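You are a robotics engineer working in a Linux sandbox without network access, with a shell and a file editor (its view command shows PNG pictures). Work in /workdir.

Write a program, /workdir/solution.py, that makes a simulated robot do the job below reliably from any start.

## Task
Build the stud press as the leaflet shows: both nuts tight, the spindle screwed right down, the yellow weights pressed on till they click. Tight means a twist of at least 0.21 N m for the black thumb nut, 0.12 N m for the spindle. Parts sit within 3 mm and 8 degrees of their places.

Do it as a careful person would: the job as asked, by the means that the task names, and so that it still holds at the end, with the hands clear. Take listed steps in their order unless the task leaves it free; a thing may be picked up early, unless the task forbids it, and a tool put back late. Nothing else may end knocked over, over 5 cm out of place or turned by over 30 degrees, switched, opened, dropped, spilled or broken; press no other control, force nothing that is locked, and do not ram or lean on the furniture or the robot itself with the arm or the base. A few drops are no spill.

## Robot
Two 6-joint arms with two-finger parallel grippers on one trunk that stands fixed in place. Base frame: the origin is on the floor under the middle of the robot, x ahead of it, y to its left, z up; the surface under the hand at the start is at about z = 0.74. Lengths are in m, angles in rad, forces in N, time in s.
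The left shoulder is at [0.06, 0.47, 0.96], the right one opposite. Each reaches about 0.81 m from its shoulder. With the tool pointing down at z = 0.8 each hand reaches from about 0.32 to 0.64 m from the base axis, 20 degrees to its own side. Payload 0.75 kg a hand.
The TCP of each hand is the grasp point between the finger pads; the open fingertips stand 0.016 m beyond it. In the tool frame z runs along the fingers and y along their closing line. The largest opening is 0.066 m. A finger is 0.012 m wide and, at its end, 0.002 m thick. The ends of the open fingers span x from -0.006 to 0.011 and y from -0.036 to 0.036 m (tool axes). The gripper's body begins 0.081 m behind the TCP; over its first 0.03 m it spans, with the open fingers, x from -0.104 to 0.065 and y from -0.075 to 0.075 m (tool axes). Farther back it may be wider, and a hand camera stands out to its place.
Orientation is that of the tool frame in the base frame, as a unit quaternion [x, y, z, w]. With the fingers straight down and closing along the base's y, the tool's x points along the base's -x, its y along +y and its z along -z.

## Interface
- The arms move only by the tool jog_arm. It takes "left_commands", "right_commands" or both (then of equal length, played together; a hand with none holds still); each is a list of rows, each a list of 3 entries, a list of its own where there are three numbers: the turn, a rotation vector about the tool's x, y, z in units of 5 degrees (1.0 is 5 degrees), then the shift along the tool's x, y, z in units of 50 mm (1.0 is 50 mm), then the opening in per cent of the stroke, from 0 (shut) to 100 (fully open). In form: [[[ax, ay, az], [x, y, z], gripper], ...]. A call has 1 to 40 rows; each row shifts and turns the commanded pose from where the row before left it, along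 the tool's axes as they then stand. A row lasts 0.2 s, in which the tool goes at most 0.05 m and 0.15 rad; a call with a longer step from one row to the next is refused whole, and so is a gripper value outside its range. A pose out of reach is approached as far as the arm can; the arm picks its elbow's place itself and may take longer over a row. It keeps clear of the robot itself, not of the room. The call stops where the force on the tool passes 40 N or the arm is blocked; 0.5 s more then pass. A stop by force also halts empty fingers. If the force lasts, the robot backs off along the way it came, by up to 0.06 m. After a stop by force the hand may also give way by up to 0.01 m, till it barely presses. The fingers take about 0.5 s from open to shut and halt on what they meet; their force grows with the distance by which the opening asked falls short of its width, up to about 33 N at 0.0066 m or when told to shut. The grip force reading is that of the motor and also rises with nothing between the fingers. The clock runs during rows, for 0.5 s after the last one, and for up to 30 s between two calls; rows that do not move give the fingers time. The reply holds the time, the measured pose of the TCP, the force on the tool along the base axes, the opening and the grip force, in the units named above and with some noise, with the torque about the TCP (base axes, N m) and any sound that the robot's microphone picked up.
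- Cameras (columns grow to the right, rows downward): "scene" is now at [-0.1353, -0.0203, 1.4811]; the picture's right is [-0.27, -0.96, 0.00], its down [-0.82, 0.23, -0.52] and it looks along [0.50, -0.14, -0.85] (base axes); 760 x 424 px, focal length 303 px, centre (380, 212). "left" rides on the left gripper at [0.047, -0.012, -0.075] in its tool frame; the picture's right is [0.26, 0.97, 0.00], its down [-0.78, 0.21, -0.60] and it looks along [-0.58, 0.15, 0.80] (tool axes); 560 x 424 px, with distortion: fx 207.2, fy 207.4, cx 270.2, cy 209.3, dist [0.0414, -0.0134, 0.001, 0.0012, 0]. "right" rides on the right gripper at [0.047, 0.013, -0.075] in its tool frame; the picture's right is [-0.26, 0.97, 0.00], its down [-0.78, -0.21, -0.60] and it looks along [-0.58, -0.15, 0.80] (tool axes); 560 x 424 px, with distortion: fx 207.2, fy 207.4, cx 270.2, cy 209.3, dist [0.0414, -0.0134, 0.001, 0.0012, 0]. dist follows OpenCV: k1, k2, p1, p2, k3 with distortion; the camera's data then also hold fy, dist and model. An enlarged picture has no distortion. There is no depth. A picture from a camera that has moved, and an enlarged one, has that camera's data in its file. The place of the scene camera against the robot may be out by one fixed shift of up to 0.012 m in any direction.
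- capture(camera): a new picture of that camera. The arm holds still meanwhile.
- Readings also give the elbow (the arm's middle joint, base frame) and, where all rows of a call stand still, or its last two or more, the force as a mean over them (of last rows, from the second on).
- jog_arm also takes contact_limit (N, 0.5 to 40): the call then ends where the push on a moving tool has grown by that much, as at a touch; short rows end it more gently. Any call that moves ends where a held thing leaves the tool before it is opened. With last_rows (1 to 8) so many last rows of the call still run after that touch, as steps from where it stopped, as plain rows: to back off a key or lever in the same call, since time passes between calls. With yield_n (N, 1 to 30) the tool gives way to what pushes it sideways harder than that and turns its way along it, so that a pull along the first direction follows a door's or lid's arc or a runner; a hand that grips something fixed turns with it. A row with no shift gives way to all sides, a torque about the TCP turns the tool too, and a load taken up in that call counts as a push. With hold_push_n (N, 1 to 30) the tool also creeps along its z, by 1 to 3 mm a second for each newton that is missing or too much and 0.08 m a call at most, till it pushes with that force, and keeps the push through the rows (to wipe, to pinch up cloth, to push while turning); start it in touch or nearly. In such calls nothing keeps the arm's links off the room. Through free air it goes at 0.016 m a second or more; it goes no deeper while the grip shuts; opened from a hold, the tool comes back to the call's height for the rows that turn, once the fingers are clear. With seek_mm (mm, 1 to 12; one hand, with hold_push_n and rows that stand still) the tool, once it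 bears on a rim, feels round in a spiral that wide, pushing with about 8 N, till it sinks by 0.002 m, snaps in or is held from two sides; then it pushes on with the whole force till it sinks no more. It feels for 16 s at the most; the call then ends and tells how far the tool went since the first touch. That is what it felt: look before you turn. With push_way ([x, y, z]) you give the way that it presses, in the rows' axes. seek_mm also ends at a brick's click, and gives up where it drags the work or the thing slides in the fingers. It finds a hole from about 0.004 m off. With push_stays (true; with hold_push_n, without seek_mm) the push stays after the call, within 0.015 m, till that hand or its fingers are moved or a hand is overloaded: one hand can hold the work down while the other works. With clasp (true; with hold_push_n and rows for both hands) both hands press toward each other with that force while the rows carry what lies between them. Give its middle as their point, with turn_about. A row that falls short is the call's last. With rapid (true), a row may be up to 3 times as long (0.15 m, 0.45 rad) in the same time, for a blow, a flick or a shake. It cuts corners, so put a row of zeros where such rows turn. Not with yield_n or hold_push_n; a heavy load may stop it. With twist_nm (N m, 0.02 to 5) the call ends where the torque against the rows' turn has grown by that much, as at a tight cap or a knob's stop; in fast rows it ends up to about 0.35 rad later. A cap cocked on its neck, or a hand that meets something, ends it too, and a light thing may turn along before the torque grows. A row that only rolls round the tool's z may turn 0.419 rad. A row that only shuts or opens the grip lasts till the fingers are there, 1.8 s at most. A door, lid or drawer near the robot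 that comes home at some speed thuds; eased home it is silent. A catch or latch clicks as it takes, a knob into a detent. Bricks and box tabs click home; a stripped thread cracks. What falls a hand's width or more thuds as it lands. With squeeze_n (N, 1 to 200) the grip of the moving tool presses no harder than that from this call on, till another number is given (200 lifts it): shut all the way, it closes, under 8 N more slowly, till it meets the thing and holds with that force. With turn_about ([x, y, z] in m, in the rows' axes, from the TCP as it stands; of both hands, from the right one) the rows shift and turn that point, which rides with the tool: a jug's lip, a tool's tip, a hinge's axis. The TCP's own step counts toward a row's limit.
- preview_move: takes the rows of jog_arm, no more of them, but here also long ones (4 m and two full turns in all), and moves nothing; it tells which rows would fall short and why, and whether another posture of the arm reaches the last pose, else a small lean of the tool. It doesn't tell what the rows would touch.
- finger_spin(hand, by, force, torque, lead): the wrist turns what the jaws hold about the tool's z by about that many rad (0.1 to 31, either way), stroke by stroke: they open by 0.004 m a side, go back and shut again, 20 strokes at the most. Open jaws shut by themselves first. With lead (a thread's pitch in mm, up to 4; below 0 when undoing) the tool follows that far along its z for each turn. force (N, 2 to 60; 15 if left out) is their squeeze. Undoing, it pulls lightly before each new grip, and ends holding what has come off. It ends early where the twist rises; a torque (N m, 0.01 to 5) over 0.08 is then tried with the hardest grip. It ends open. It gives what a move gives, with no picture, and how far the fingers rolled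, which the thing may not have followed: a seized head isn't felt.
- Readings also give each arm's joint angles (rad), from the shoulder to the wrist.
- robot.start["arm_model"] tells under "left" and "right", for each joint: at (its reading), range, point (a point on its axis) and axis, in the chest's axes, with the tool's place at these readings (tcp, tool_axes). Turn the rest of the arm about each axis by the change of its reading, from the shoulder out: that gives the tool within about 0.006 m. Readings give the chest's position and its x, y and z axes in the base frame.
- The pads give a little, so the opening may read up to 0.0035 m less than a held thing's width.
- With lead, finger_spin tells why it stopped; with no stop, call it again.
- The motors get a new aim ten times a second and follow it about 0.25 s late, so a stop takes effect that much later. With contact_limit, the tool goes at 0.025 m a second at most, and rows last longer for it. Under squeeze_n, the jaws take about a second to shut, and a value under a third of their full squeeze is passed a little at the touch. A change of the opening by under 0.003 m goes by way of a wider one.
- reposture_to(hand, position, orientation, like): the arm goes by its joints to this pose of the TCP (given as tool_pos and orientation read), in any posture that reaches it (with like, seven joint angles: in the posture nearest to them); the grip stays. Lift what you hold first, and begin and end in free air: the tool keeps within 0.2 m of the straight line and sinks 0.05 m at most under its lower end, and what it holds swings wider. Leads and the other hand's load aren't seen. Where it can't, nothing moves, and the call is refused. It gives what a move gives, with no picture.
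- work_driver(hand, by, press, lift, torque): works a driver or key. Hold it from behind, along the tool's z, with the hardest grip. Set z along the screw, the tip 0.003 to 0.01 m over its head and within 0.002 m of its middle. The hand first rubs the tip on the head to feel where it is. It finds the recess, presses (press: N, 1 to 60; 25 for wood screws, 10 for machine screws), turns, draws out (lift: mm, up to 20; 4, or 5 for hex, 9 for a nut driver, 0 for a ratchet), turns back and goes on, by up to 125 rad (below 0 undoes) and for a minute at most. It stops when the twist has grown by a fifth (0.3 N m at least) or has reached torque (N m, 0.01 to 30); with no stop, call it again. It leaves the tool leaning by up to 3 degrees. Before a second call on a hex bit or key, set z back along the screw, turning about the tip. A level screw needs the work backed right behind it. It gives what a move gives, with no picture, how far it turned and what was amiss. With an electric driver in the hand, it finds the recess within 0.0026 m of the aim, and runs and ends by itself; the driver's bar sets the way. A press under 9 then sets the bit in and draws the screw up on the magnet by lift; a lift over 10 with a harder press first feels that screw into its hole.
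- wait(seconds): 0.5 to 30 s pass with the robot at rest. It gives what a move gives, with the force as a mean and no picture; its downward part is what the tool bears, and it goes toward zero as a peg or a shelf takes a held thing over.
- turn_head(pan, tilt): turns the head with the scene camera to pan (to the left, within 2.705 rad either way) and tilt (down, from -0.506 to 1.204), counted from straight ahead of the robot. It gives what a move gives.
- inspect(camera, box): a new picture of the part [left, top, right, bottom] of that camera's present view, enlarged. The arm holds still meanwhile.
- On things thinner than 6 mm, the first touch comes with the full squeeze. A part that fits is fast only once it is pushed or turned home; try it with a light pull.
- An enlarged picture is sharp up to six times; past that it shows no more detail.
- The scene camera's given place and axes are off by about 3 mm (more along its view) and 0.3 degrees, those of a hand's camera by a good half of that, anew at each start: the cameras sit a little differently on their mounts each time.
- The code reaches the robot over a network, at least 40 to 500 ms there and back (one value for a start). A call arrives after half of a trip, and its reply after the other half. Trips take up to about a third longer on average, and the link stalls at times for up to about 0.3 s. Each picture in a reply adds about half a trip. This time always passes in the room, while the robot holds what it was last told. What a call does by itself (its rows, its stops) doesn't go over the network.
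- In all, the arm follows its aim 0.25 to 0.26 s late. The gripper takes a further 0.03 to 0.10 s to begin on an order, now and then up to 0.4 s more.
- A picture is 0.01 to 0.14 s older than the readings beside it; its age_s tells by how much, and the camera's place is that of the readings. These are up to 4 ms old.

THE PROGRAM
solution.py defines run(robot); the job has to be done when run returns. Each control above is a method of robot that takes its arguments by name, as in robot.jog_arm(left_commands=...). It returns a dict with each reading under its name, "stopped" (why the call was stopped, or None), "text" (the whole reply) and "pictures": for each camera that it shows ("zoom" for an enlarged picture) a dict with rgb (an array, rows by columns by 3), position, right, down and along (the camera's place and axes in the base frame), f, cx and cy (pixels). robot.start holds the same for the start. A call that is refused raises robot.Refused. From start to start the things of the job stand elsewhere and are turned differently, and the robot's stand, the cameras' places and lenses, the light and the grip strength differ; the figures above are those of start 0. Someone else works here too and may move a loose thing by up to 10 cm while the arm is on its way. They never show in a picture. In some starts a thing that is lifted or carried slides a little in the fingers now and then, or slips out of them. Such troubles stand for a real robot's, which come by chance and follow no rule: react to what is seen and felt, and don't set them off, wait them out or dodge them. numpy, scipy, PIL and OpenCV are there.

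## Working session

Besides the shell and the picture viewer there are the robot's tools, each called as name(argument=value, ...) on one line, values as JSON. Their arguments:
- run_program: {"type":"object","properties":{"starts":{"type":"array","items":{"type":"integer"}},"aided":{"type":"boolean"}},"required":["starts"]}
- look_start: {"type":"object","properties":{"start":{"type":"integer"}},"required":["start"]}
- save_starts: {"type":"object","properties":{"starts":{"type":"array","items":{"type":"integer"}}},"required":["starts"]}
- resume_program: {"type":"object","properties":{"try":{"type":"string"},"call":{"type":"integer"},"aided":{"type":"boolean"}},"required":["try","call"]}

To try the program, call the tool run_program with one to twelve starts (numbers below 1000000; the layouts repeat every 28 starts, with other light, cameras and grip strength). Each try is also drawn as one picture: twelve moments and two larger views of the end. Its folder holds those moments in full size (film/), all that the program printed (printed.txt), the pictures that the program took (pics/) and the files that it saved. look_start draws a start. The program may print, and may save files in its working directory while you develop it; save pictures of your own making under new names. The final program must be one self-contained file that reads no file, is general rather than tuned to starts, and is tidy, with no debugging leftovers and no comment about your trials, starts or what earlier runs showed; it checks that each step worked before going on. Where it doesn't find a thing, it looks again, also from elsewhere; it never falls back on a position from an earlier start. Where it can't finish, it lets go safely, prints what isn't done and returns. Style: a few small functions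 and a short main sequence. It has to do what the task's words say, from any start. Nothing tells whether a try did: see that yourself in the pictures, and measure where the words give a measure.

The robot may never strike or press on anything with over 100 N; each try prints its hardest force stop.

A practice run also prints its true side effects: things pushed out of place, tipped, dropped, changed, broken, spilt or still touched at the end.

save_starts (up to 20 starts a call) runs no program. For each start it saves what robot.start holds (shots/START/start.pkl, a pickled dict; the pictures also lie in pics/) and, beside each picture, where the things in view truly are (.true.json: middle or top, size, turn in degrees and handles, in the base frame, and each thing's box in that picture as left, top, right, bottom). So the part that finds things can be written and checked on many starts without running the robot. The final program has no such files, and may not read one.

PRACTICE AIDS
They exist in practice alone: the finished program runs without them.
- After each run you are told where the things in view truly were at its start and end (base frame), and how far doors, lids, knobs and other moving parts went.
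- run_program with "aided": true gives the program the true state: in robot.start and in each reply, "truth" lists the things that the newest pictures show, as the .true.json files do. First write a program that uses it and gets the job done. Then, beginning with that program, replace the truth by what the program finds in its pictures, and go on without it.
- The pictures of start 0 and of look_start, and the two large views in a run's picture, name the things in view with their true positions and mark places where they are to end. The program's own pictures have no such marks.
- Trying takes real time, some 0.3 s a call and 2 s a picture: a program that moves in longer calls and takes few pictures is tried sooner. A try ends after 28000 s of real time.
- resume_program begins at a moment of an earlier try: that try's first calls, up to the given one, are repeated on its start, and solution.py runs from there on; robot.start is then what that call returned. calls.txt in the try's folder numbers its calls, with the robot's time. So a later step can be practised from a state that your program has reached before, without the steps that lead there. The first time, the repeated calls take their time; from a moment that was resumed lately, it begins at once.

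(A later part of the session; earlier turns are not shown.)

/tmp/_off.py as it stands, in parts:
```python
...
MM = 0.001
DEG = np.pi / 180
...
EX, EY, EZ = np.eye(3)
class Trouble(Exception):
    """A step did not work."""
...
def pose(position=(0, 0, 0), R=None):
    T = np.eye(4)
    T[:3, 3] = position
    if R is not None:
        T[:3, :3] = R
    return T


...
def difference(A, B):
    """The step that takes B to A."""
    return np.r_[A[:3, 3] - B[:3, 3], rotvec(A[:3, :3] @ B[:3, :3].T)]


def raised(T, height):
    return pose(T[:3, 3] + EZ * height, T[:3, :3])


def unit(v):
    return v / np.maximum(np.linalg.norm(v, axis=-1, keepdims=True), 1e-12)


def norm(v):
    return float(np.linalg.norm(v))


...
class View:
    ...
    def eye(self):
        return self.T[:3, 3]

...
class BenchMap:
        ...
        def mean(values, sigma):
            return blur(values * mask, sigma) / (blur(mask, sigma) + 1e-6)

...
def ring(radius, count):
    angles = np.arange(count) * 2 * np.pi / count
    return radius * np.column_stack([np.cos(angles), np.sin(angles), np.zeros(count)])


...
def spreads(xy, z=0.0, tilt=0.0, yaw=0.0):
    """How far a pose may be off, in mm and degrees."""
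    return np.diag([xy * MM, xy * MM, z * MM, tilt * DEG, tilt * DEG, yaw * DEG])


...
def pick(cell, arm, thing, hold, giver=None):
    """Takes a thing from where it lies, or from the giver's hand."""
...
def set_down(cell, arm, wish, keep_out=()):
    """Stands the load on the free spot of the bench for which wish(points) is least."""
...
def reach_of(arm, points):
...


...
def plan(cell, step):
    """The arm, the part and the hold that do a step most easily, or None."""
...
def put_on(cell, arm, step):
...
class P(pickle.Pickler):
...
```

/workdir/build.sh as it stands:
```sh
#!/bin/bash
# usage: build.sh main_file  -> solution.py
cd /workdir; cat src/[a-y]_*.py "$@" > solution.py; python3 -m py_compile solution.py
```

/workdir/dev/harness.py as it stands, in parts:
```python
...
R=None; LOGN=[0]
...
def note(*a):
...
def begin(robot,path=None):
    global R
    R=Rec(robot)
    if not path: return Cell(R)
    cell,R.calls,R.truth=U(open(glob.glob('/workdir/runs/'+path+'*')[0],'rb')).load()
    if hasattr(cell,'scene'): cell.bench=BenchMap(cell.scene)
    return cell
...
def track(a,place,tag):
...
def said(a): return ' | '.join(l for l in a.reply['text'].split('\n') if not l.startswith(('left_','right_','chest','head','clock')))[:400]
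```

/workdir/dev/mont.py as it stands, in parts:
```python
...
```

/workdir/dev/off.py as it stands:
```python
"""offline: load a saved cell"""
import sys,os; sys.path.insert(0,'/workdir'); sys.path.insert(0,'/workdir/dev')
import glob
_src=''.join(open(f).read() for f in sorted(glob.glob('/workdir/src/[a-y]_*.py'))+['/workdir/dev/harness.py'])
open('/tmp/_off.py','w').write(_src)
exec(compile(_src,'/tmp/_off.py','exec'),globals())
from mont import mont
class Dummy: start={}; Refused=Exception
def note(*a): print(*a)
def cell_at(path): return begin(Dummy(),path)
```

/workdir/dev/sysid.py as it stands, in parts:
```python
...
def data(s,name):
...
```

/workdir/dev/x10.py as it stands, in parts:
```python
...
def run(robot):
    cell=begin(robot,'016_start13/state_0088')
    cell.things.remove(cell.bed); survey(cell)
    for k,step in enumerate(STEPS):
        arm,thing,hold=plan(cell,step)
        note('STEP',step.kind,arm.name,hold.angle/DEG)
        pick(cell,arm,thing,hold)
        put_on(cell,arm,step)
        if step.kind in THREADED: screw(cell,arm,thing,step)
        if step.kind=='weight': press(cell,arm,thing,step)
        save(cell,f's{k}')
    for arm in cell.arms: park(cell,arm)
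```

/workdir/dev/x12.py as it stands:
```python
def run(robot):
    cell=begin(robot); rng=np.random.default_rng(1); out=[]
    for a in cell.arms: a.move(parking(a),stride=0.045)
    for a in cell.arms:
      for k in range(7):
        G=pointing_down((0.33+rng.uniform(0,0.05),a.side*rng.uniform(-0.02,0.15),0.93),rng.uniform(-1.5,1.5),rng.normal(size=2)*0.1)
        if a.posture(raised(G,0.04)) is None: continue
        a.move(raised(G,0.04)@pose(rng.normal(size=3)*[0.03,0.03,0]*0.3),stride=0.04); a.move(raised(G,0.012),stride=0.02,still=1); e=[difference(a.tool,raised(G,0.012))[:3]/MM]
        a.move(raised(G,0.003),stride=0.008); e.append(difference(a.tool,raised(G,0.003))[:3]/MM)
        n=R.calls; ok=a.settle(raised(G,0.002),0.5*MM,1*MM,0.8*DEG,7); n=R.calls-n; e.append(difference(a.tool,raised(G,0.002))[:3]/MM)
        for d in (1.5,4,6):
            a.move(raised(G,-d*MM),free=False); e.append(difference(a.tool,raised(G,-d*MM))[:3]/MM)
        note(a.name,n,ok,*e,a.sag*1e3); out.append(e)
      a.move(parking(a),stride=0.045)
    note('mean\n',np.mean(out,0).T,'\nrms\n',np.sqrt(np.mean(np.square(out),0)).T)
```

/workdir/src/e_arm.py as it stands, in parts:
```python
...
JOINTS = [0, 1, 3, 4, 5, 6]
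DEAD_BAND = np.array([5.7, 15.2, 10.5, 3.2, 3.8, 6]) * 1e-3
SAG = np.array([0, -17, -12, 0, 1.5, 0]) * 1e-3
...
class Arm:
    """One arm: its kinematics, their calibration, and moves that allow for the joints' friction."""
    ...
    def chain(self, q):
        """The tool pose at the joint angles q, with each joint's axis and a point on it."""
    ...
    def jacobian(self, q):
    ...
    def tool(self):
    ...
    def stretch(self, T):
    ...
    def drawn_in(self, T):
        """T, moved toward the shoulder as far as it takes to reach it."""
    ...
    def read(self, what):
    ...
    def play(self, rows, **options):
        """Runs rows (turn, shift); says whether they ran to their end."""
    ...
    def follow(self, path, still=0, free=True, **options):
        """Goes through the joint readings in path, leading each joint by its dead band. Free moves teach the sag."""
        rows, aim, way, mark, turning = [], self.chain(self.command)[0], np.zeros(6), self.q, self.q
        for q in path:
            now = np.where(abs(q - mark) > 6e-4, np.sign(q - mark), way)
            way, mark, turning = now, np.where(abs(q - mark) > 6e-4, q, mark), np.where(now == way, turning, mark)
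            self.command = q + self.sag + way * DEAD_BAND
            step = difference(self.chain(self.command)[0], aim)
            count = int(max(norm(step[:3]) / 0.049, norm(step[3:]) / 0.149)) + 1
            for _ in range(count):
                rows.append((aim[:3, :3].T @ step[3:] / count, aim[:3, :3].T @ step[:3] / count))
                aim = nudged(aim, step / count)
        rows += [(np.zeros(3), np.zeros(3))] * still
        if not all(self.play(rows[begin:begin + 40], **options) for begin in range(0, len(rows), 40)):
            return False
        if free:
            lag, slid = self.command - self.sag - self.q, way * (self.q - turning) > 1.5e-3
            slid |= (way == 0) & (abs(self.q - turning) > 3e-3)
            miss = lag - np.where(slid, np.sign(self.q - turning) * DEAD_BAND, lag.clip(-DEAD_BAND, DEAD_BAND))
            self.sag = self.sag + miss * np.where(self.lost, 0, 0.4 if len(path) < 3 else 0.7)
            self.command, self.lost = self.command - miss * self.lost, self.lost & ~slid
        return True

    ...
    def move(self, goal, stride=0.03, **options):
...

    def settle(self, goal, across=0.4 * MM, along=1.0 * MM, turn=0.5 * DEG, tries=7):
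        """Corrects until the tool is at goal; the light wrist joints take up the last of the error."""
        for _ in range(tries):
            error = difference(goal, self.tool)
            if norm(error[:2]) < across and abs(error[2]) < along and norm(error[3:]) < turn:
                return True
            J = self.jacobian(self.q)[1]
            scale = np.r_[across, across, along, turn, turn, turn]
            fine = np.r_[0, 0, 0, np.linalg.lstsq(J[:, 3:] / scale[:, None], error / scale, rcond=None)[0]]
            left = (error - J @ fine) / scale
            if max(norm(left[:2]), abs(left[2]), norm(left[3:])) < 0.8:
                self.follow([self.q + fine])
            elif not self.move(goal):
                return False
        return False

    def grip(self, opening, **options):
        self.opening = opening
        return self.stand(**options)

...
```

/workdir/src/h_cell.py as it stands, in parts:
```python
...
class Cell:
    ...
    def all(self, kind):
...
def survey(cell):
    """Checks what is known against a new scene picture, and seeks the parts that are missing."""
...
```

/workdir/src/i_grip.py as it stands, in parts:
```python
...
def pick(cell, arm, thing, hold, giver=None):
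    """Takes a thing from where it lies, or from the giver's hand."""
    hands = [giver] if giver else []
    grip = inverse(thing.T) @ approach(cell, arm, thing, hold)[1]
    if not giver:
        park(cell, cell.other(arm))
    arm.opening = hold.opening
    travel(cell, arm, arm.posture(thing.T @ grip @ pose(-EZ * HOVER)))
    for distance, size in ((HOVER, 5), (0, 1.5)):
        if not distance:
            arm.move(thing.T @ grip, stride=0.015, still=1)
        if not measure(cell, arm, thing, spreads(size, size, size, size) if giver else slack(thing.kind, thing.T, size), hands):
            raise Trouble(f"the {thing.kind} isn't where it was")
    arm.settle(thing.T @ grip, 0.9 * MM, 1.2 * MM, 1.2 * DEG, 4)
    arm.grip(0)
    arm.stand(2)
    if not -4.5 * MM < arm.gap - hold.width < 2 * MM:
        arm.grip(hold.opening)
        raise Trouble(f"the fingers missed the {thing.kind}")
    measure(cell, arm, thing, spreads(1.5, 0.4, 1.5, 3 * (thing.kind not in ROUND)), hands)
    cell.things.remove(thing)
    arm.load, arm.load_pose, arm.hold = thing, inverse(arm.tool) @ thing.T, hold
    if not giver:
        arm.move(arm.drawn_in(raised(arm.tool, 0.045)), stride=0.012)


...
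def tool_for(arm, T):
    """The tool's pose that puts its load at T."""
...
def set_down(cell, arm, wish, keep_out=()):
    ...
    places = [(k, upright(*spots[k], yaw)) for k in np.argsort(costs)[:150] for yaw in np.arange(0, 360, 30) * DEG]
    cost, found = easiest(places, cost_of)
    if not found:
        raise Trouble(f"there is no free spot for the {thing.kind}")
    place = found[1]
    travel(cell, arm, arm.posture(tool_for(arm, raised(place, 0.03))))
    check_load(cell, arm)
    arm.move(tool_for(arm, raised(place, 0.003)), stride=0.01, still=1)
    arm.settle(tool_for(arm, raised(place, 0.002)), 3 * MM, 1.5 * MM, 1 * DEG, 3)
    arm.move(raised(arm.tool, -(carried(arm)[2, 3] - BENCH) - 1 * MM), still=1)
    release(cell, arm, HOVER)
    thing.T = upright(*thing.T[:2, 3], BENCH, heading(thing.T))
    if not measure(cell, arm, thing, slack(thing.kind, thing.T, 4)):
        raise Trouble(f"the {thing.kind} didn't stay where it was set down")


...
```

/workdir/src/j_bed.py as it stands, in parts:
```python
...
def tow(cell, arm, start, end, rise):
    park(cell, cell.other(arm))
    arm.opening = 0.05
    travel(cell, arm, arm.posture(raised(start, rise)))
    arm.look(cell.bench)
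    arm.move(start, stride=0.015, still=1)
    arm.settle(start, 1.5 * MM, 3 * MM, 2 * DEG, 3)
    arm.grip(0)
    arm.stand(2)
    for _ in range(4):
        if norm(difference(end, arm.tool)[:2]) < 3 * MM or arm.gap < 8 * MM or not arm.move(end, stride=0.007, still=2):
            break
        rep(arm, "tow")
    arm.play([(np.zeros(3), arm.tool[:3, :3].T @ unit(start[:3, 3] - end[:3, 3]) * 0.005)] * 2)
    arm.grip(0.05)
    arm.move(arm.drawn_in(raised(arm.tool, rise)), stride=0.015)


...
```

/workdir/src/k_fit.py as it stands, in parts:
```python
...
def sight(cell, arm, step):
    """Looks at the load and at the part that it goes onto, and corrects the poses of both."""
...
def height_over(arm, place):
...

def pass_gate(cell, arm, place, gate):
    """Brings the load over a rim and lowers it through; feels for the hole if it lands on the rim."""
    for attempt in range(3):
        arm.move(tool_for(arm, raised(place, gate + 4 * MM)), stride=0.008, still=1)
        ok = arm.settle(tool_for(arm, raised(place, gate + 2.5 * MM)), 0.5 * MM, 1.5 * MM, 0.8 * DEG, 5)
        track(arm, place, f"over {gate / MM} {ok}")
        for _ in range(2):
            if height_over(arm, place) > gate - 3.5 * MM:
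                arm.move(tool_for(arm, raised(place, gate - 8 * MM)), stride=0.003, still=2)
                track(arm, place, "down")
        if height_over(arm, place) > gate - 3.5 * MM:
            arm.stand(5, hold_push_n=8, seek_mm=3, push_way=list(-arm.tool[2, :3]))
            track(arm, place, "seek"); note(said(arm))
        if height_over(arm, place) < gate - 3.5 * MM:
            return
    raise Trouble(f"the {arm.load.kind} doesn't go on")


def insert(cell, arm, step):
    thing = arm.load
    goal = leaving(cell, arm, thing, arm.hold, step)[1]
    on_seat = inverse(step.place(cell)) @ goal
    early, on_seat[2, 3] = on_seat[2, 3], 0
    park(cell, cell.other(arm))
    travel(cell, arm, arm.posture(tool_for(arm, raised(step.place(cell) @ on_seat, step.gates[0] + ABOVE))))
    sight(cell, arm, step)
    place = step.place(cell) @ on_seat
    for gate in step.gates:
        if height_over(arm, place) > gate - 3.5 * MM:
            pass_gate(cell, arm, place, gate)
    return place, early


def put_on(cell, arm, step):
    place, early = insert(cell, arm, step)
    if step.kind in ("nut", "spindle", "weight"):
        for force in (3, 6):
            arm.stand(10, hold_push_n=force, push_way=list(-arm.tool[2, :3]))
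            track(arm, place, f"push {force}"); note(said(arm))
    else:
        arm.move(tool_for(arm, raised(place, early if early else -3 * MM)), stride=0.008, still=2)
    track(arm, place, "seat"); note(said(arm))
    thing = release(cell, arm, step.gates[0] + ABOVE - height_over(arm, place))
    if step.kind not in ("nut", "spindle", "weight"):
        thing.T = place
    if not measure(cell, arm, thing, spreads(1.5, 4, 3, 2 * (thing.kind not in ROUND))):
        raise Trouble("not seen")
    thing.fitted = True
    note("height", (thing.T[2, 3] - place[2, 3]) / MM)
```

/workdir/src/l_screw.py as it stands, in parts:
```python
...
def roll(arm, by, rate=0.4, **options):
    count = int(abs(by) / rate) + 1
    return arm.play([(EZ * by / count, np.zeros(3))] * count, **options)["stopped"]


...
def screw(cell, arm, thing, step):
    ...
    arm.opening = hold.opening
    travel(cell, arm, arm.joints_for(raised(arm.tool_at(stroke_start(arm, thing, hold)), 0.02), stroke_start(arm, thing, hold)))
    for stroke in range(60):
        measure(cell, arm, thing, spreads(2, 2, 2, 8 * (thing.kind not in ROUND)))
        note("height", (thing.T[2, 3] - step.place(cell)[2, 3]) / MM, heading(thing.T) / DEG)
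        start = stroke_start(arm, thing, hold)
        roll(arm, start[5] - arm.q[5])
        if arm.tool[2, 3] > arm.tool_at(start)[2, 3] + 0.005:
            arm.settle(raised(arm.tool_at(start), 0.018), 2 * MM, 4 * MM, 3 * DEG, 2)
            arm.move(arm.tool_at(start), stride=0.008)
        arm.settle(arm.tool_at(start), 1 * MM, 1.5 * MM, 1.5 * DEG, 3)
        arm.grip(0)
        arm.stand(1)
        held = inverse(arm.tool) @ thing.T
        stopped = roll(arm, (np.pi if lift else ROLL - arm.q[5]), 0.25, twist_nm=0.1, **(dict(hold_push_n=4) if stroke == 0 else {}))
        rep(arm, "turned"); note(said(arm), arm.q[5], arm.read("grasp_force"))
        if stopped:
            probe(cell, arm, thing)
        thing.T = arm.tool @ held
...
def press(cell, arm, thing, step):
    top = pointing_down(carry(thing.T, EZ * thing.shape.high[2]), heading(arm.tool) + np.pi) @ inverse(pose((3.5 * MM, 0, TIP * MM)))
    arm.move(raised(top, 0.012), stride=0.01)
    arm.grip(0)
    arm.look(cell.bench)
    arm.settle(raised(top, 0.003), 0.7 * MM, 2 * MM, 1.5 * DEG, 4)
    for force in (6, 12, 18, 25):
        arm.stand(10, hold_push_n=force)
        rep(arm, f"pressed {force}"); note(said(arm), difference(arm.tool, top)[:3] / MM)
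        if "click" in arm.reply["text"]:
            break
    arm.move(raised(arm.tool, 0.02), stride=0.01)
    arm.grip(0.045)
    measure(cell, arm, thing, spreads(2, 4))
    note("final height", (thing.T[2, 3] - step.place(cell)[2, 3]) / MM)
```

```bash
cd /workdir && cat runs/023_start13/log.txt runs/023_start2/log.txt | cut -c15-250
```

```text
left 6 True [ 0.32 -0.91 -2.41] [ 0.51  0.53 -1.21] [-0.02  0.27 -0.03] [0.23 0.39 0.69] [ 0.44 -0.   -1.31] [ 0.51 -0.71 -0.09] [  4.72 -33.3   -8.79 -13.45  -2.29  12.99]
left 1 True [ 0.46 -0.25 -0.8 ] [0.08 0.26 0.62] [ 0.19 -0.04  0.27] [-0.33 -0.32 -2.01] [-0.54 -0.83 -0.21] [ 1.05 -1.23  1.49] [  5.61 -28.99 -16.45 -16.66   4.85   6.01]
left 2 True [-0.82  0.15 -2.24] [-1.21 -0.5  -1.79] [ 0.05 -0.28  0.8 ] [ 0.37  0.51 -1.62] [-0.61  0.1   1.02] [ 0.17  0.5  -1.41] [  4.89 -30.45 -10.09 -23.97   0.04  14.09]
left 1 True [-0.86 -1.3   0.1 ] [ 0.03  0.63 -1.4 ] [ 0.03  0.32 -0.91] [-0.21  0.38  0.02] [0.11 0.34 0.58] [ 0.23  0.39 -0.2 ] [  4.01 -35.21  -8.07 -18.14   0.27   8.95]
left 0 True [0.69 0.48 1.19] [ 0.1  -0.23 -0.62] [ 0.1  -0.23  0.38] [ 0.38  0.46 -1.61] [ 0.06 -0.    0.69] [-0.6  -0.11  0.7 ] [  5.09 -31.34 -13.86 -19.2    5.44   5.9 ]
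left 6 True [-0.37 -0.47 -3.71] [-0.76 -0.47 -0.12] [-0.19 -0.24  0.41] [-1.4   0.67 -2.09] [-0.49  0.63 -1.22] [-0.58 -0.16  0.78] [  5.53 -33.9   -9.94 -14.72   2.81  13.23]
right 6 True [ 1.17  1.51 -3.5 ] [ 0.58  0.21 -1.68] [ 0.14 -0.2  -0.52] [ 0.49  0.19 -1.7 ] [ 0.59 -0.04 -0.6 ] [ 0.12 -0.02  0.49] [  4.64 -31.09 -19.07 -14.19   7.05   6.92]
right 7 False [ 0.23  1.26 -2.09] [ 0.02  1.14 -1.12] [-0.36 -0.6  -0.39] [-0.42 -0.3  -1.22] [-0.29  0.23 -2.29] [0.42 0.15 2.68] [  5.72 -29.49 -16.28 -16.73   6.96   9.02]
right 3 True [-0.7   1.3   0.47] [ 0.02  0.61 -1.38] [ 0.09 -0.28  0.8 ] [-0.26  1.22 -1.42] [ 0.12  0.36 -0.49] [ 0.13 -0.45 -1.28] [  6.32 -31.51 -16.73 -15.61   5.33   8.24]
right 7 False [ 0.58  0.48 -1.2 ] [1.04 0.24 1.5 ] [-1.62 -1.43  0.31] [-0.35  0.43 -0.81] [ 0.06 -0.64 -1.83] [ 0.68 -0.21 -0.11] [  5.16 -33.24 -16.17 -16.31   3.14   9.23]
right 1 True [ 0.62 -0.64 -0.3 ] [-0.47  0.85  0.11] [-0.39 -0.09  0.2 ] [ 0.1  -0.16  0.11] [ 0.19 -0.15  0.69] [-0.25 -0.02 -0.62] [  4.84 -28.17 -26.52 -15.4   11.68   4.79]
mean
 -0.18 -0.13 -0.03  0.17]
-0.25  0.32 -0.   -0.17]
 0.12 -1.06 -0.45  0.22]] 

.52 0.53 0.38 0.51]
51 0.53 0.41 0.5 ]
53 1.39 1.16 1.16]]
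left 7 False [ 0.86  1.94 -4.67] [-1.11 -0.15 -1.49] [-0.19  0.26  1.44] [-1.08  1.07 -2.41] [-0.21  0.46 -0.4 ] [-0.28  0.72 -3.21] [ -0.51 -20.64 -32.32 -19.28   6.48   9.3 ]
left 2 True [ 1.84  0.88 -0.91] [-0.75 -1.33  2.29] [-0.05  0.15 -0.99] [-1.14  0.63 -1.98] [-0.65  0.24 -0.59] [-0.06  0.34 -0.99] [  2.96 -24.36 -33.16 -22.61   8.18   3.86]
left 4 True [-3.22 -1.39 -1.41] [-0.61  0.66 -1.11] [ 0.08 -0.3   0.22] [-0.45  0.5  -2.02] [-0.02  0.71  0.3 ] [-0.32 -0.01 -2.5 ] [  4.26 -23.65 -22.8  -30.91  -0.49  15.51]
left 7 False [-1.   -0.52  0.19] [-1.11  2.   -1.72] [ 2.21 -1.17  1.73] [-1.44  1.5  -1.91] [-0.8   1.28 -1.18] [-1.31  2.48 -3.18] [  5.22 -26.99 -16.08 -24.04  -2.45   9.3 ]
left 2 True [-1.55  0.25  2.13] [-0.95  0.73 -2.49] [-0.41  0.09  0.67] [-0.28  0.46 -1.12] [-0.15  0.61 -0.39] [0.19 0.27 1.3 ] [  3.49 -29.69 -14.33 -27.76  -5.02   8.53]
left 3 True [ 0.54  0.33 -5.99] [ 1.02 -0.46  0.02] [-0.3  -0.14  0.41] [-1.79  0.06 -1.9 ] [-1.09 -0.54 -0.53] [ 1.64 -4.09  0.76] [  4.41 -30.28 -14.56 -22.83  -8.     7.71]
right 7 False [ 1.84 -0.79 -4.6 ] [ 1.26 -1.46 -0.38] [-0.34 -0.07  0.31] [-0.17 -0.64 -2.9 ] [-0.56  1.24  1.01] [-0.63 -0.37 -2.99] [  4.47 -24.1  -41.58   2.23  16.66   3.68]
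right 7 False [-1.49  0.19 -5.4 ] [0.52 1.96 0.9 ] [ 0.88  0.7  -0.3 ] [ 0.52 -0.32 -1.99] [ 0.3  -0.43  0.12] [ 0.09 -0.53 -1.9 ] [  3.83 -33.62 -30.83  -0.31  15.49   5.98]
right 2 True [-0.1   0.33 -0.51] [-0.    0.83 -1.38] [-0.1   0.34 -0.38] [-0.21 -0.36 -1.78] [-0.2   0.42 -0.31] [-0.71  0.03 -2.09] [  4.31 -31.43 -34.55   0.47  10.29   3.78]
right 3 True [-0.72  1.28 -1.98] [1.17 0.06 0.92] [ 0.39 -0.09  0.62] [ 0.17 -0.71 -1.39] [ 1.06  0.67 -0.72] [-0.16  0.05  0.99] [  1.23 -36.97 -30.78   2.04  12.71   3.52]
right 0 True [-0.68 -0.1  -2.48] [ 0.34 -0.15 -0.21] [ 0.34 -0.15  0.79] [ 0.93  0.   -0.39] [0.01 0.21 1.11] [-0.08  0.28 -0.89] [  3.12 -26.65 -52.93  -3.47  24.01   0.65]
mean
  0.23 -0.45 -0.21 -0.15]
-0.04  0.2   0.44 -0.08]
 0.41 -1.8  -0.14 -1.34]] 

.76 0.92 0.6  0.71]
45 0.7  0.71 1.48]
86 1.91 0.69 2.1 ]]
```

```bash
cd /workdir && cat >> dev/harness.py <<'E'
_play=Arm.play; PLAYS=[]
def _logged_play(a,rows,**o):
    q0=a.q; c=a.command; ok=_play(a,rows,**o)
    PLAYS.append(dict(call=R.calls,arm=a.name,q0=q0,q=a.q,c=c,sag=a.sag,rows=rows,o=o,ok=ok,F=a.read('force'),T=a.read('torque'),raw=a.read('joint angles'),clock=R.clock,said=said(a),tool=a.tool))
    return ok
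Arm.play=_logged_play
import atexit; atexit.register(lambda: PLAYS and pickle.dump(PLAYS,open('plays.pkl','wb')))
E
sed -i 's/for k in range(7)/for k in range(12)/; s/^    note(.mean/    save(cell,"x"); pickle.dump(PLAYS,open("plays.pkl","wb")); note(\x27mean/' dev/x12.py; ./build.sh dev/harness.py dev/x12.py; tail -3 dev/x12.py
```

```text
        note(a.name,n,ok,*e,a.sag*1e3); out.append(e)
      a.move(parking(a),stride=0.045)
    save(cell,"x"); pickle.dump(PLAYS,open("plays.pkl","wb")); note('mean\n',np.mean(out,0).T,'\nrms\n',np.sqrt(np.mean(np.square(out),0)).T)
```

run_program(starts=[2])

```text
start 2: the program crashed; ended at 295 s after 214 calls; force stops 0; side effects: none; picture: runs/024_start2/film.png
truly, at the start (base frame, m): press bed middle [0.462, -0.124, 0.817], turned -79.0 degrees; black anvil die middle [0.529, 0.1, 0.783], turned -89.0 degrees; white fence bar middle [0.303, -0.077, 0.748], turned 151.0 degrees; ram plate middle [0.314, 0.188, 0.746], turned -99.0 degrees; steel punch die middle [0.455, 0.051, 0.765], turned 58.0 degrees; blue cross bar middle [0.384, 0.114, 0.748], turned -95.0 degrees; red rubber spring middle [0.303, -0.215, 0.762], turned 68.0 degrees; brass guide bush middle [0.587, -0.144, 0.748], turned 51.0 degrees; thick washer middle [0.325, -0.456, 0.755], turned -72.0 degrees; red rubber spring middle [0.406, -0.332, 0.762], turned 147.0 degrees; brass guide bush middle [0.288, -0.157, 0.748], turned 67.0 degrees; thick washer middle [0.379, -0.438, 0.755], turned -72.0 degrees; black thumb nut middle [0.305, -0.296, 0.747], turned -158.0 degrees; black thumb nut middle [0.435, -0.274, 0.747], turned 3.0 degrees; spindle middle [0.476, 0.314, 0.751], turned 27.0 degrees; yellow fly weight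 middle [0.458, -0.466, 0.753], turned -145.0 degrees
truly, at the end (base frame, m): press bed middle [0.462, -0.124, 0.817], turned -79.0 degrees; black anvil die middle [0.529, 0.1, 0.783], turned -89.0 degrees; white fence bar middle [0.303, -0.077, 0.748], turned 151.0 degrees; ram plate middle [0.314, 0.188, 0.746], turned -99.0 degrees; steel punch die middle [0.455, 0.051, 0.765], turned 58.0 degrees; blue cross bar middle [0.384, 0.114, 0.748], turned -95.0 degrees; red rubber spring middle [0.303, -0.215, 0.762], turned 68.0 degrees; brass guide bush middle [0.587, -0.144, 0.748], turned 51.0 degrees; thick washer middle [0.325, -0.456, 0.755], turned -72.0 degrees; red rubber spring middle [0.406, -0.332, 0.762], turned 147.0 degrees; brass guide bush middle [0.288, -0.157, 0.748], turned 67.0 degrees; thick washer middle [0.379, -0.438, 0.755], turned -72.0 degrees; black thumb nut middle [0.305, -0.296, 0.747], turned -158.0 degrees; black thumb nut middle [0.435, -0.274, 0.747], turned 3.0 degrees; spindle middle [0.476, 0.314, 0.751], turned 27.0 degrees; yellow fly weight middle [0.458, -0.466, 0.753], turned -145.0 degrees
Traceback (most recent call last):
  File "solution.py", line 1723, in run
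    a.move(raised(G,0.04)@pose(rng.normal(size=3)*[0.03,0.03,0]*0.3),stride=0.04); a.move(raised(G,0.012),stride=0.02,still=1); e=[difference(a.tool,raised(G,0.012))[:3]/MM]
    ~~~~~~^^^^^^^^^^^^^^^^^^^^^^^^^^^^^^^^^^^^^^^^^^^^^^^^^^^^^^^^^^^^^^^^^^^^^^^
  File "solution.py", line 745, in move
    raise Trouble(f"the {self.name} hand can't reach there")
<run_path>.Trouble: the right hand can't reach there
```

```bash
cd /workdir && cat > /tmp/t.py <<'E'
from off import *
cell=cell_at('024_start2/state_'); P=pickle.load(open('runs/024_start2/plays.pkl','rb'))
A={a.name:a for a in cell.arms}; np.set_printoptions(precision=1,linewidth=220)
E=[]
for k,p in enumerate(P):
    a=A[p['arm']]; lag=p['c']-p['sag']-p['q0']; pred=p['q0']+lag-lag.clip(-DEAD_BAND,DEAD_BAND)
    p['e']=difference(a.chain(p['q'])[0],a.chain(pred)[0])*1e3; p['pred']=pred
small=[k for k,p in enumerate(P) if len(p['rows'])==1]
e=np.array([P[k]['e'] for k in small]); print(len(small),'rms',e.std(0),'mean',e.mean(0)); r=np.hypot(e[:,0],e[:,1]); print(np.percentile(r,[50,75,90,97,100]))
for i in np.argsort(-r)[:4]:
    k=small[i]; print()
    for p in P[k-2:k+2]:
        a=A[p['arm']]; print(p['call'],p['arm'],'st %.3f'%a.stretch(a.chain(p['q'])[0]),'want',(p['pred']-p['q0'])*1e3,'got',(p['q']-p['q0'])*1e3,'e',p['e'],'row',p['rows'][0][1]*1e3,p['rows'][0][0]*1e3,'F',p['F'],p['raw'][2])
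E
./py /tmp/t.py 2>&1 | tail -60 | cut -c1-270
```

```text
Traceback (most recent call last):
  File "/tmp/t.py", line 2, in <module>
    cell=cell_at('024_start2/state_'); P=pickle.load(open('runs/024_start2/plays.pkl','rb'))
  File "/workdir/dev/off.py", line 10, in cell_at
    def cell_at(path): return begin(Dummy(),path)
                              ~~~~~^^^^^^^^^^^^^^
  File "/tmp/_off.py", line 1702, in begin
    cell,R.calls,R.truth=U(open(glob.glob('/workdir/runs/'+path+'*')[0],'rb')).load()
                                ~~~~~~~~~~~~~~~~~~~~~~~~~~~~~~~~~~~~^^^
IndexError: list index out of range
```

```bash
cd /workdir && ls runs/024_start2; sed -i "s/024_start2\/state_/022_start2\/state_/" /tmp/t.py; ./py /tmp/t.py 2>&1 | tail -60 | cut -c1-270
```

```text
calls.txt
film
film.png
log.txt
pics
plays.pkl
printed.txt
solution.py
157 rms [0.8 0.8 1.6 3.5 3.8 3.1] mean [-0.1  0.1 -0.2  0.2  0.4 -0. ]
[0.9 1.3 1.7 2.2 2.5]

144 right st 0.849 want [ -5.9   4.5  21.6   1.7 -27.1 -11.4] got [ -4.3   7.8  20.2   1.1 -24.7 -11.4] e [-0.6  0.2 -1.2 -3.5  2.4  2.1] row [-2.9 -7.6  9.9] [16.  11.   2.1] F [-0.4  1.3  2.1] 0.0
145 right st 0.850 want [ 0.   0.   0.  -3.1 -1.4  1.9] got [-0.6  0.1 -0.3 -2.2 -4.9  6.4] e [ 0.6  0.5  0.   2.5 -1.6 -5.8] row [ 0.7  3.5 -9.2] [-13.7 -21.1   2.3] F [ 3.   1.4 -0.3] 0.0
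146 right st 0.849 want [ 0.   0.   0.   0.   4.1 -5.3] got [ 0.1  0.   3.1  0.8 12.7 -8.3] e [-1.9 -1.7 -0.7 -7.5  8.3  4.2] row [ 1.5 -1.2 -0.1] [  5.1   8.8 -13.3] F [-0.8 -0.1 -0.9] 0.0
147 right st 0.849 want [ -1.   -2.6   0.7   2.2 -12.9   1.5] got [ -0.   -9.5   0.8   1.7 -17.6   3.5] e [ 0.4  1.   3.2  7.8 -7.8 -1.6] row [-1.7  0.1 -6.3] [-23.8 -10.   18. ] F [3.4 4.1 0. ] 0.0

118 right st 0.963 want [ 0.   0.   0.  -3.7  4.4  0. ] got [ 0.  -0.7  1.  -3.9  6.  -0.3] e [-0.2 -0.4  0.2 -1.7  0.8  0.1] row [2.6 1.5 4.3] [16.3 -2.  -5.3] F [-0.4  0.  -0.5] 0.0
119 right st 0.959 want [ -0.9  -3.5  17.7   2.8 -19.3   1.8] got [ -0.3  -6.6  26.6   3.4 -25.6   3.4] e [-0.5 -0.2 -1.   0.7 -0.  -0.3] row [-1.8 -0.8 -0.9] [-17.3   5.   10.6] F [3.2 5.7 0.3] 0.0
120 right st 0.961 want [ 0.   3.2 -0.7  0.  -1.9  0. ] got [  0.   10.  -14.5   0.3  -1.4  -2.1] e [ 1.1  2.1  0.1  5.8 -2.4  2. ] row [ 2.6  6.3 11.5] [  9.3  -1.8 -12.5] F [-2.3 -6.5 -1.8] 0.0
121 right st 0.960 want [ 0.  -6.6 20.1  0.  -7.   2.3] got [ 0.4  2.2  5.6 -0.2 -2.   0.4] e [ 0.6  1.5 -0.6  0.6 -0.2  1.6] row [ 0.1 -4.7 -7.6] [-9.  -2.3  7.2] F [4.1 6.6 0.9] 0.0

132 right st 0.800 want [ 1.2  3.7  3.5 -6.1 -3.8  3.3] got [  4.7   2.8   9.7 -11.   -5.5   9.4] e [-1.5 -0.7 -1.5 -6.7 -0.5 -1.3] row [ 3.1 -1.9 12.8] [20.6 21.9  1.2] F [ 0.8 -0.2  1.5] 0.0
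133 right st 0.800 want [-3.5  3.4 -1.5  5.2 -5.4 -7.2] got [-2.4  6.8 -1.3  7.2 -1.7 -8.1] e [-1.3 -0.1 -1.5 -3.7  6.5  1.9] row [-7.  -0.8 -4.2] [-14.6 -18.   -1.6] F [-3.7 -2.3  0.8] 0.0
134 right st 0.797 want [-1.1 -1.3  3.5 -1.8 -9.5  0. ] got [-1.4 -6.9 11.8 -1.  -8.8 -0.8] e [-1.6 -1.7  0.2 -1.8  2.8  0.4] row [ 4.6 -2.6 -5.6] [  2.1 -10.8   3.1] F [ 3.7  3.4 -0.1] 0.0
135 right st 0.937 want [ 214.8  258.4 -595.3 -148.6  271.1 1932.5] got [ 211.6  254.8 -584.2 -144.9  265.6 1935.2] e [ 0.2 -1.5 -1.4  0.3  4.4 -5.8] row [-1.  10.7  6. ] [14.4 14.6 86.8] F [-3.2 -5.9 -1.2] 0.0

4 left st 0.776 want [-12.   39.   13.2 -18.1 -73.7 -15.8] got [-15.5  45.1  18.6 -17.8 -76.4 -21.1] e [ 0.3  1.8 -4.3  5.6  5.9 -1.3] row [ 4.1 11.5 17.5] [ -8.5  10.  -12.7] F [ 0.1 -0.7  1.6] 0.0
5 left st 0.771 want [  3.5   3.   12.    1.2 -23.6   0.7] got [  2.3   6.1  15.1   7.3 -25.4   0.3] e [-0.8 -0.1 -2.1 -1.   7.1  3. ] row [-1.7 -5.6  8. ] [ 5.9 -3.9 -2.5] F [-0.4  1.1  1.6] 0.0
6 left st 0.775 want [ 1.1 -2.1 -1.2 -5.9 -1.1  0. ] got [ -0.3  -4.4 -11.6  -6.4   3.9   0.2] e [ 2.  -1.   4.  -5.2 -5.7  0.7] row [ -7.4   0.8 -19.4] [-23.  -47.5  16.9] F [ 0.3 -0.6 -2.1] 0.0
7 left st 0.768 want [ 1.4  2.3 10.3  0.  -5.   0. ] got [  3.3   0.6  20.9   2.8 -11.5  -2. ] e [-2.2  0.3 -2.2 -0.2  3.1 -1.9] row [ 9.3 -0.8 20.7] [18.9 50.5 -8.4] F [0.  0.5 0.9] 0.0
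```

```bash
cd /workdir && cat > /tmp/t.py <<'E'
from sysid import *
X=[];RES=[];N=[];ST=[];SZ=[];JR=[];DC=[];DQ=[];LG=[]
for s in (13,2,5):
  for name in ('left','right'):
    a,D,q,c,tau=data(s,name); q=q*1e3; c=c*1e3; dt=np.diff([d['clock'] for d in D]); res=[]; lg=[]
    for j in range(6):
        def f(p,ret=False):
            lag=c[1:,j]-q[:-1,j]-p[0]-p[3]*np.linspace(-1,1,len(dt))
            k=np.clip(lag,-p[1],p[1])
            return lag/p[1] if ret else q[1:,j]-(q[:-1,j]+lag-k+p[2]*k*dt)
        r=least_squares(f,[0,DEAD_BAND[j]*1e3,0.02,0],loss='soft_l1'); res.append(r.fun); lg.append(f(r.x,True))
    res=np.array(res).T; J=a.jacobian(q[0]/1e3)[1]
    JR.append(res); RES.append(res@J.T); DC.append(np.diff(c,axis=0)); DQ.append(np.diff(q,axis=0)); LG.append(np.array(lg).T)
    N+= [d['n'] for d in D[1:]]; ST+=[d['still'] for d in D[1:]]; SZ+=[d['size']/MM for d in D[1:]]
JR,RES,DC,DQ,LG=map(np.vstack,(JR,RES,DC,DQ,LG)); N,ST,SZ=map(np.array,(N,ST,SZ))
for lo,hi in ((0,0),(0.5,1),(2,8)):
  for n in (1,3):
    for st in (0,3):
        m=(SZ>=lo)&(SZ<=hi)&(N==n)&(ST==st); print(lo,hi,n,st,m.sum(),RES[m].std(0))
print('by lag/band: mean and std of signed joint residual')
for lo,hi in ((0,.4),(.4,.7),(.7,1),(1,1.3),(1.3,2),(2,4),(4,50)):
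    print(lo,hi,[ '%d: %.1f+-%.1f'%(m.sum(),(JR[m,j]*np.sign(LG[m,j])).mean(),(JR[m,j]*np.sign(LG[m,j])).std()) for j in range(6) for m in [(abs(LG[:,j])>=lo)&(abs(LG[:,j])<hi)]])
m=(abs(LG)>1.2).all(1); print(m.sum(),'all sliding',RES[m].std(0)); print(np.corrcoef(RES[m].T))
E
./py /tmp/t.py 2>&1 | tail -60 | cut -c1-270
```

```text
0 0 1 0 54 [0.29 0.29 0.61 0.93 1.04 0.83]
0 0 1 3 48 [0.44 0.43 0.66 1.56 2.17 1.36]
0 0 3 0 12 [0.32 0.28 0.5  0.79 1.07 0.48]
0 0 3 3 12 [0.2  0.19 0.9  0.79 1.12 0.51]
0.5 1 1 0 120 [0.48 0.45 0.79 1.57 1.92 1.18]
0.5 1 1 3 156 [0.43 0.38 0.89 1.48 1.85 1.2 ]
0.5 1 3 0 66 [0.37 0.38 0.79 1.27 1.81 1.6 ]
0.5 1 3 3 24 [0.2  0.35 0.51 1.24 1.56 0.94]
2 8 1 0 168 [0.82 0.71 1.02 2.5  3.24 2.13]
2 8 1 3 168 [0.72 0.69 1.22 2.62 3.   1.9 ]
2 8 3 0 90 [0.71 0.63 1.   2.52 2.85 2.02]
2 8 3 3 96 [0.65 0.62 1.42 2.33 2.73 1.87]
by lag/band: mean and std of signed joint residual
0 0.4 ['247: -0.0+-0.3', '252: -0.0+-0.8', '247: -0.2+-2.2', '246: 0.1+-0.8', '153: 0.2+-2.6', '270: -0.0+-0.8']
0.4 0.7 ['186: -0.1+-0.3', '208: 0.0+-1.0', '138: 0.3+-2.7', '155: 0.2+-1.1', '104: -0.0+-2.4', '187: 0.3+-1.4']
0.7 1 ['187: 0.1+-0.6', '189: 0.2+-1.4', '119: 0.9+-3.3', '161: 0.1+-1.1', '98: 0.4+-3.0', '161: 0.4+-1.5']
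1 1.3 ['133: -0.4+-1.1', '110: 0.3+-2.4', '89: 0.8+-4.6', '127: 0.1+-1.8', '85: 0.5+-3.0', '115: -0.0+-1.9']
1.3 2 ['140: 0.0+-1.7', '97: 0.4+-3.3', '128: 0.3+-5.4', '134: 0.3+-2.2', '136: 0.5+-4.0', '143: -0.1+-2.9']
2 4 ['96: 0.7+-1.7', '131: 0.0+-3.7', '106: -0.6+-6.4', '128: 0.4+-2.1', '189: -0.2+-5.1', '107: 0.6+-2.7']
4 50 ['25: 2.0+-2.2', '27: -1.4+-5.6', '187: -0.0+-7.3', '63: 0.2+-2.3', '248: 0.2+-5.2', '31: 0.8+-2.5']
61 all sliding [0.8  0.89 0.79 2.59 3.05 2.58]
[[ 1.    0.21  0.1  -0.07 -0.36 -0.09]
 [ 0.21  1.    0.12  0.06  0.04  0.21]
 [ 0.1   0.12  1.    0.36 -0.31 -0.04]
 [-0.07  0.06  0.36  1.    0.02 -0.06]
 [-0.36  0.04 -0.31  0.02  1.    0.14]
 [-0.09  0.21 -0.04 -0.06  0.14  1.  ]]
```

```bash
cd /workdir && cat >> /tmp/t.py <<'E'
print()
for L in (1,2,3,5,8,12,20):
    out=[]
    for j in range(6):
        m=(abs(LG[L:,j])>1.5)&(abs(LG[:-L,j])>1.5); out.append('%.2f(%d)'%(np.corrcoef(JR[L:,j][m],JR[:-L,j][m])[0,1],m.sum()))
    print(L,out)
E
./py /tmp/t.py 2>&1 | tail -7 | cut -c1-270
```

```text
1 ['0.37(42)', '0.55(44)', '0.37(158)', '0.08(83)', '0.27(298)', '-0.03(53)']
2 ['0.28(38)', '0.26(67)', '0.32(159)', '0.02(84)', '0.13(300)', '0.02(59)']
3 ['0.19(43)', '0.36(48)', '0.13(156)', '-0.06(70)', '0.12(280)', '0.15(41)']
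5 ['0.06(48)', '0.23(42)', '0.10(156)', '0.01(71)', '0.15(291)', '-0.22(48)']
8 ['-0.27(35)', '0.10(45)', '-0.10(121)', '-0.12(61)', '-0.02(272)', '-0.09(53)']
12 ['-0.11(36)', '-0.12(45)', '-0.07(140)', '0.01(93)', '-0.06(280)', '-0.18(41)']
20 ['0.10(27)', '-0.18(37)', '-0.11(140)', '0.15(79)', '-0.03(290)', '-0.03(37)']
```

```bash
cd /workdir
python3 - <<'E'
def sub(f,a,b):
    s=open(f).read(); assert a in s,(f,a); open(f,'w').write(s.replace(a,b))
f='src/e_arm.py'
sub(f,'DEAD_BAND = np.array([5.7, 15.2, 10.5, 3.2, 3.8, 6]) * 1e-3','DEAD_BAND = np.array([5.6, 15.3, 11, 3.4, 4.2, 6.2]) * 1e-3')
sub(f,'self.command = q + self.sag + way * DEAD_BAND','self.command = q + self.sag + 0.88 * way * DEAD_BAND')
sub(f,'0.4 if len(path) < 3 else 0.7','0.25 if len(path) < 3 else 0.6')
s=open(f).read()
a=s.index('    def settle(self'); b=s.index('    def grip(self')
s=s[:a]+'''    def nudge(self, goal, scale, **options):
        """A short move to goal, give or take scale, with as few joints as may be: those at rest don't waver."""
        error, J = difference(goal, self.tool) / scale, self.jacobian(self.q)[1] / scale[:, None]
        for joints in ([1], [3, 5], [1, 3, 5], [3, 4, 5], [1, 3, 4, 5], [0, 1, 3, 4, 5]):
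            step = np.zeros(6)
            step[joints] = np.linalg.lstsq(J[:, joints], error, rcond=None)[0]
            if norm(error - J @ step) < 0.9:
                return self.follow([self.q + step], **options)
        return self.move(goal, **options)

    def settle(self, goal, across, along, turn, tries=8):
        """Corrects until the tool is at goal, within so many mm across and up, and degrees."""
        scale = spreads(across, along, turn, turn).diagonal()
        for _ in range(tries):
            error = difference(goal, self.tool) / scale
            if max(norm(error[:2]), abs(error[2]), norm(error[3:])) < 1:
                return True
            self.nudge(goal, scale)
        return False

'''+s[b:]
open(f,'w').write(s)
sub('src/i_grip.py','0.9 * MM, 1.2 * MM, 1.2 * DEG, 4)','0.8, 1 if thing.kind == "washer" else 1.5, 1.3)')
sub('src/i_grip.py','3 * MM, 1.5 * MM, 1 * DEG, 3)','3, 1.5, 1, 3)')
sub('src/j_bed.py','1.5 * MM, 3 * MM, 2 * DEG, 3)','1.5, 3, 2, 3)')
sub('src/j_bed.py','''    arm.play([(np.zeros(3), arm.tool[:3, :3].T @ unit(start[:3, 3] - end[:3, 3]) * 0.005)] * 2)
''','''    arm.follow([arm.q], free=False)
''')
sub('src/j_bed.py','''not arm.move(end, stride=0.007, still=2):
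            break
''','''not arm.move(aim, stride=0.007, still=2, free=False):
            break
        aim = pose(aim[:3, 3] + np.clip(end[:3, 3] - arm.tool[:3, 3], -0.012, 0.012) * (1, 1, 0), aim[:3, :3])
''')
sub('src/j_bed.py','''    for _ in range(4):
        if norm(difference(end''','''    aim = end
    for _ in range(5):
        if norm(difference(end''')
sub('src/j_bed.py','not arm.move(aim, stride','not arm.move(arm.drawn_in(aim), stride')
sub('src/l_screw.py','2 * MM, 4 * MM, 3 * DEG, 2)','2, 4, 3, 2)')
sub('src/l_screw.py','1 * MM, 1.5 * MM, 1.5 * DEG, 3)','1, 1.8, 1.5, 4)')
sub('src/l_screw.py','0.7 * MM, 2 * MM, 1.5 * DEG, 4)','0.7, 2, 1.5)')
sub('src/l_screw.py','''    return arm.play([(EZ * by / count, np.zeros(3))] * count, **options)["stopped"]''','''    arm.command = arm.command + np.eye(6)[5] * by
    return not arm.play([(EZ * by / count, np.zeros(3))] * count, **options)''')
f='src/k_fit.py'
s=open(f).read()
a=s.index('def pass_gate'); b=s.index('def insert')
s=s[:a]+'''def peck(arm, place, gate):
    """Lines the load up just over a rim and lowers it lightly; says whether it went past."""
    if abs(height_over(arm, place) - gate) > 8 * MM:
        arm.move(tool_for(arm, raised(place, gate + 4 * MM)), stride=0.008, still=1)
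    ok = arm.settle(tool_for(arm, raised(place, gate + 2 * MM)), 0.5, 1.2, 1)
    track(arm, place, f"over {gate / MM} {ok}")
    for depth in (1.5, 4, 6.5):
        arm.nudge(tool_for(arm, raised(place, gate - depth * MM)), spreads(0.8, 1, 2, 2).diagonal(), free=False)
        track(arm, place, "down")
        if height_over(arm, place) < gate - 2.8 * MM:
            return True
    return False


def pass_gate(cell, arm, step, turn, gate):
    for attempt in range(8):
        place = step.place(cell) @ turn
        if height_over(arm, place) < gate - 2.8 * MM or peck(arm, pose(ring(0.6 * MM * (attempt > 1), 3)[attempt % 3]) @ place, gate):
            return
        arm.move(tool_for(arm, raised(place, gate + 5 * MM)), free=False)
        sight(cell, arm, step)
    raise Trouble(f"the {step.kind} doesn't go on")


'''+s[b:]
open(f,'w').write(s)
sub(f,'''    place = step.place(cell) @ on_seat
    for gate in step.gates:
        if height_over(arm, place) > gate - 3.5 * MM:
            pass_gate(cell, arm, place, gate)
    return place, early''','''    for gate in step.gates:
        pass_gate(cell, arm, step, on_seat, gate)
    return step.place(cell) @ on_seat, early''')
sub(f,'early if early else -3 * MM)), stride=0.008, still=2)','early if early else -3 * MM)), stride=0.008, still=2, free=False)')
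E
./build.sh dev/harness.py dev/x10.py
```

```text
(no output)
```

resume_program(try="016_start13", call=88)

```text
start 13: the program crashed; ended at 151 s after 6 calls; force stops 0; side effects: none; picture: runs/025_start13/film.png
truly, at the start (base frame, m): press bed middle [0.397, 0.015, 0.817], turned 113.0 degrees; black anvil die middle [0.487, 0.193, 0.783], turned -90.0 degrees; white fence bar middle [0.273, 0.095, 0.748], turned 98.0 degrees; ram plate middle [0.312, 0.439, 0.746], turned -6.0 degrees; steel punch die middle [0.43, 0.234, 0.751], turned -88.0 degrees; blue cross bar middle [0.35, 0.286, 0.748], turned -89.0 degrees; red rubber spring middle [0.401, -0.257, 0.762], turned -158.0 degrees; brass guide bush middle [0.321, -0.296, 0.748], turned -115.0 degrees; thick washer middle [0.251, -0.238, 0.755], turned -77.0 degrees; red rubber spring middle [0.425, -0.197, 0.762], turned 113.0 degrees; brass guide bush middle [0.515, -0.233, 0.748], turned 81.0 degrees; thick washer middle [0.305, -0.225, 0.755], turned -77.0 degrees; black thumb nut middle [0.323, -0.12, 0.747], turned -137.0 degrees; black thumb nut middle [0.444, -0.13, 0.747], turned 48.0 degrees; spindle middle [0.487, 0.333, 0.787], turned 0.0 degrees; yellow fly weight middle [0.463, -0.319, 0.753], turned -62.0 degrees
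truly, at the end (base frame, m): press bed middle [0.316, -0.009, 0.817], turned 166.0 degrees; black anvil die middle [0.487, 0.193, 0.783], turned -90.0 degrees; white fence bar middle [0.285, 0.144, 0.748], turned -180.0 degrees; ram plate middle [0.312, 0.439, 0.746], turned -6.0 degrees; steel punch die middle [0.43, 0.234, 0.751], turned -88.0 degrees; blue cross bar middle [0.35, 0.286, 0.748], turned -89.0 degrees; red rubber spring middle [0.401, -0.257, 0.762], turned -158.0 degrees; brass guide bush middle [0.321, -0.296, 0.748], turned -115.0 degrees; thick washer middle [0.251, -0.238, 0.755], turned -77.0 degrees; red rubber spring middle [0.425, -0.197, 0.762], turned 113.0 degrees; brass guide bush middle [0.515, -0.233, 0.748], turned 81.0 degrees; thick washer middle [0.305, -0.225, 0.755], turned -77.0 degrees; black thumb nut middle [0.323, -0.12, 0.747], turned -137.0 degrees; black thumb nut middle [0.444, -0.13, 0.747], turned 48.0 degrees; spindle middle [0.487, 0.333, 0.787], turned 0.0 degrees; yellow fly weight middle [0.463, -0.319, 0.753], turned -62.0 degrees
Traceback (most recent call last):
  File "solution.py", line 1741, in run
    pick(cell,arm,thing,hold)
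    ~~~~^^^^^^^^^^^^^^^^^^^^^
  File "solution.py", line 1257, in pick
    travel(cell, arm, arm.posture(thing.T @ grip @ pose(-EZ * HOVER)))
    ~~~~~~^^^^^^^^^^^^^^^^^^^^^^^^^^^^^^^^^^^^^^^^^^^^^^^^^^^^^^^^^^^^
  File "solution.py", line 1143, in travel
    if not arm.follow(up + up[-1:] * (len(up) > 1) + across + across[-1:] * (len(down) > 1) + down, still=1):
           ~~~~~~~~~~^^^^^^^^^^^^^^^^^^^^^^^^^^^^^^^^^^^^^^^^^^^^^^^^^^^^^^^^^^^^^^^^^^^^^^^^^^^^^^^^^^^^^^^
  File "solution.py", line 704, in follow
    rows, aim, way, mark, turning = [], self.chain(self.command)[0], np.zeros(6), self.q, self.q
                                                   ^^^^^^^^^^^^
AttributeError: 'Arm' object has no attribute 'command'
```

```bash
cd /workdir && python3 - <<'E'
def sub(f,a,b):
    s=open(f).read(); assert a in s,(f,a); open(f,'w').write(s.replace(a,b))
sub('dev/harness.py','''    if hasattr(cell,'scene')''','''    for a in cell.arms:
        if not hasattr(a,'command'): a.sag,a.command,a.lost=SAG,a.q+a.lag,np.ones(6,bool)
    if hasattr(cell,'scene')''')
sub('dev/x10.py','''        arm,thing,hold=plan(cell,step)
        note('STEP',step.kind,arm.name,hold.angle/DEG)
        pick(cell,arm,thing,hold)
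        put_on(cell,arm,step)
''','''        for attempt in range(3):
            try:
                arm,thing,hold=plan(cell,step)
                note('STEP',step.kind,arm.name,hold.angle/DEG)
                pick(cell,arm,thing,hold)
                put_on(cell,arm,step); break
            except Trouble as e:
                note('TROUBLE',e)
                arm.move(raised(arm.tool,0.03))
                if arm.load: set_down(cell,arm,lambda s:abs(reach_of(arm,s)-0.38)/0.1)
                survey(cell)
''')
E
./build.sh dev/harness.py dev/x10.py
```

```text
(no output)
```

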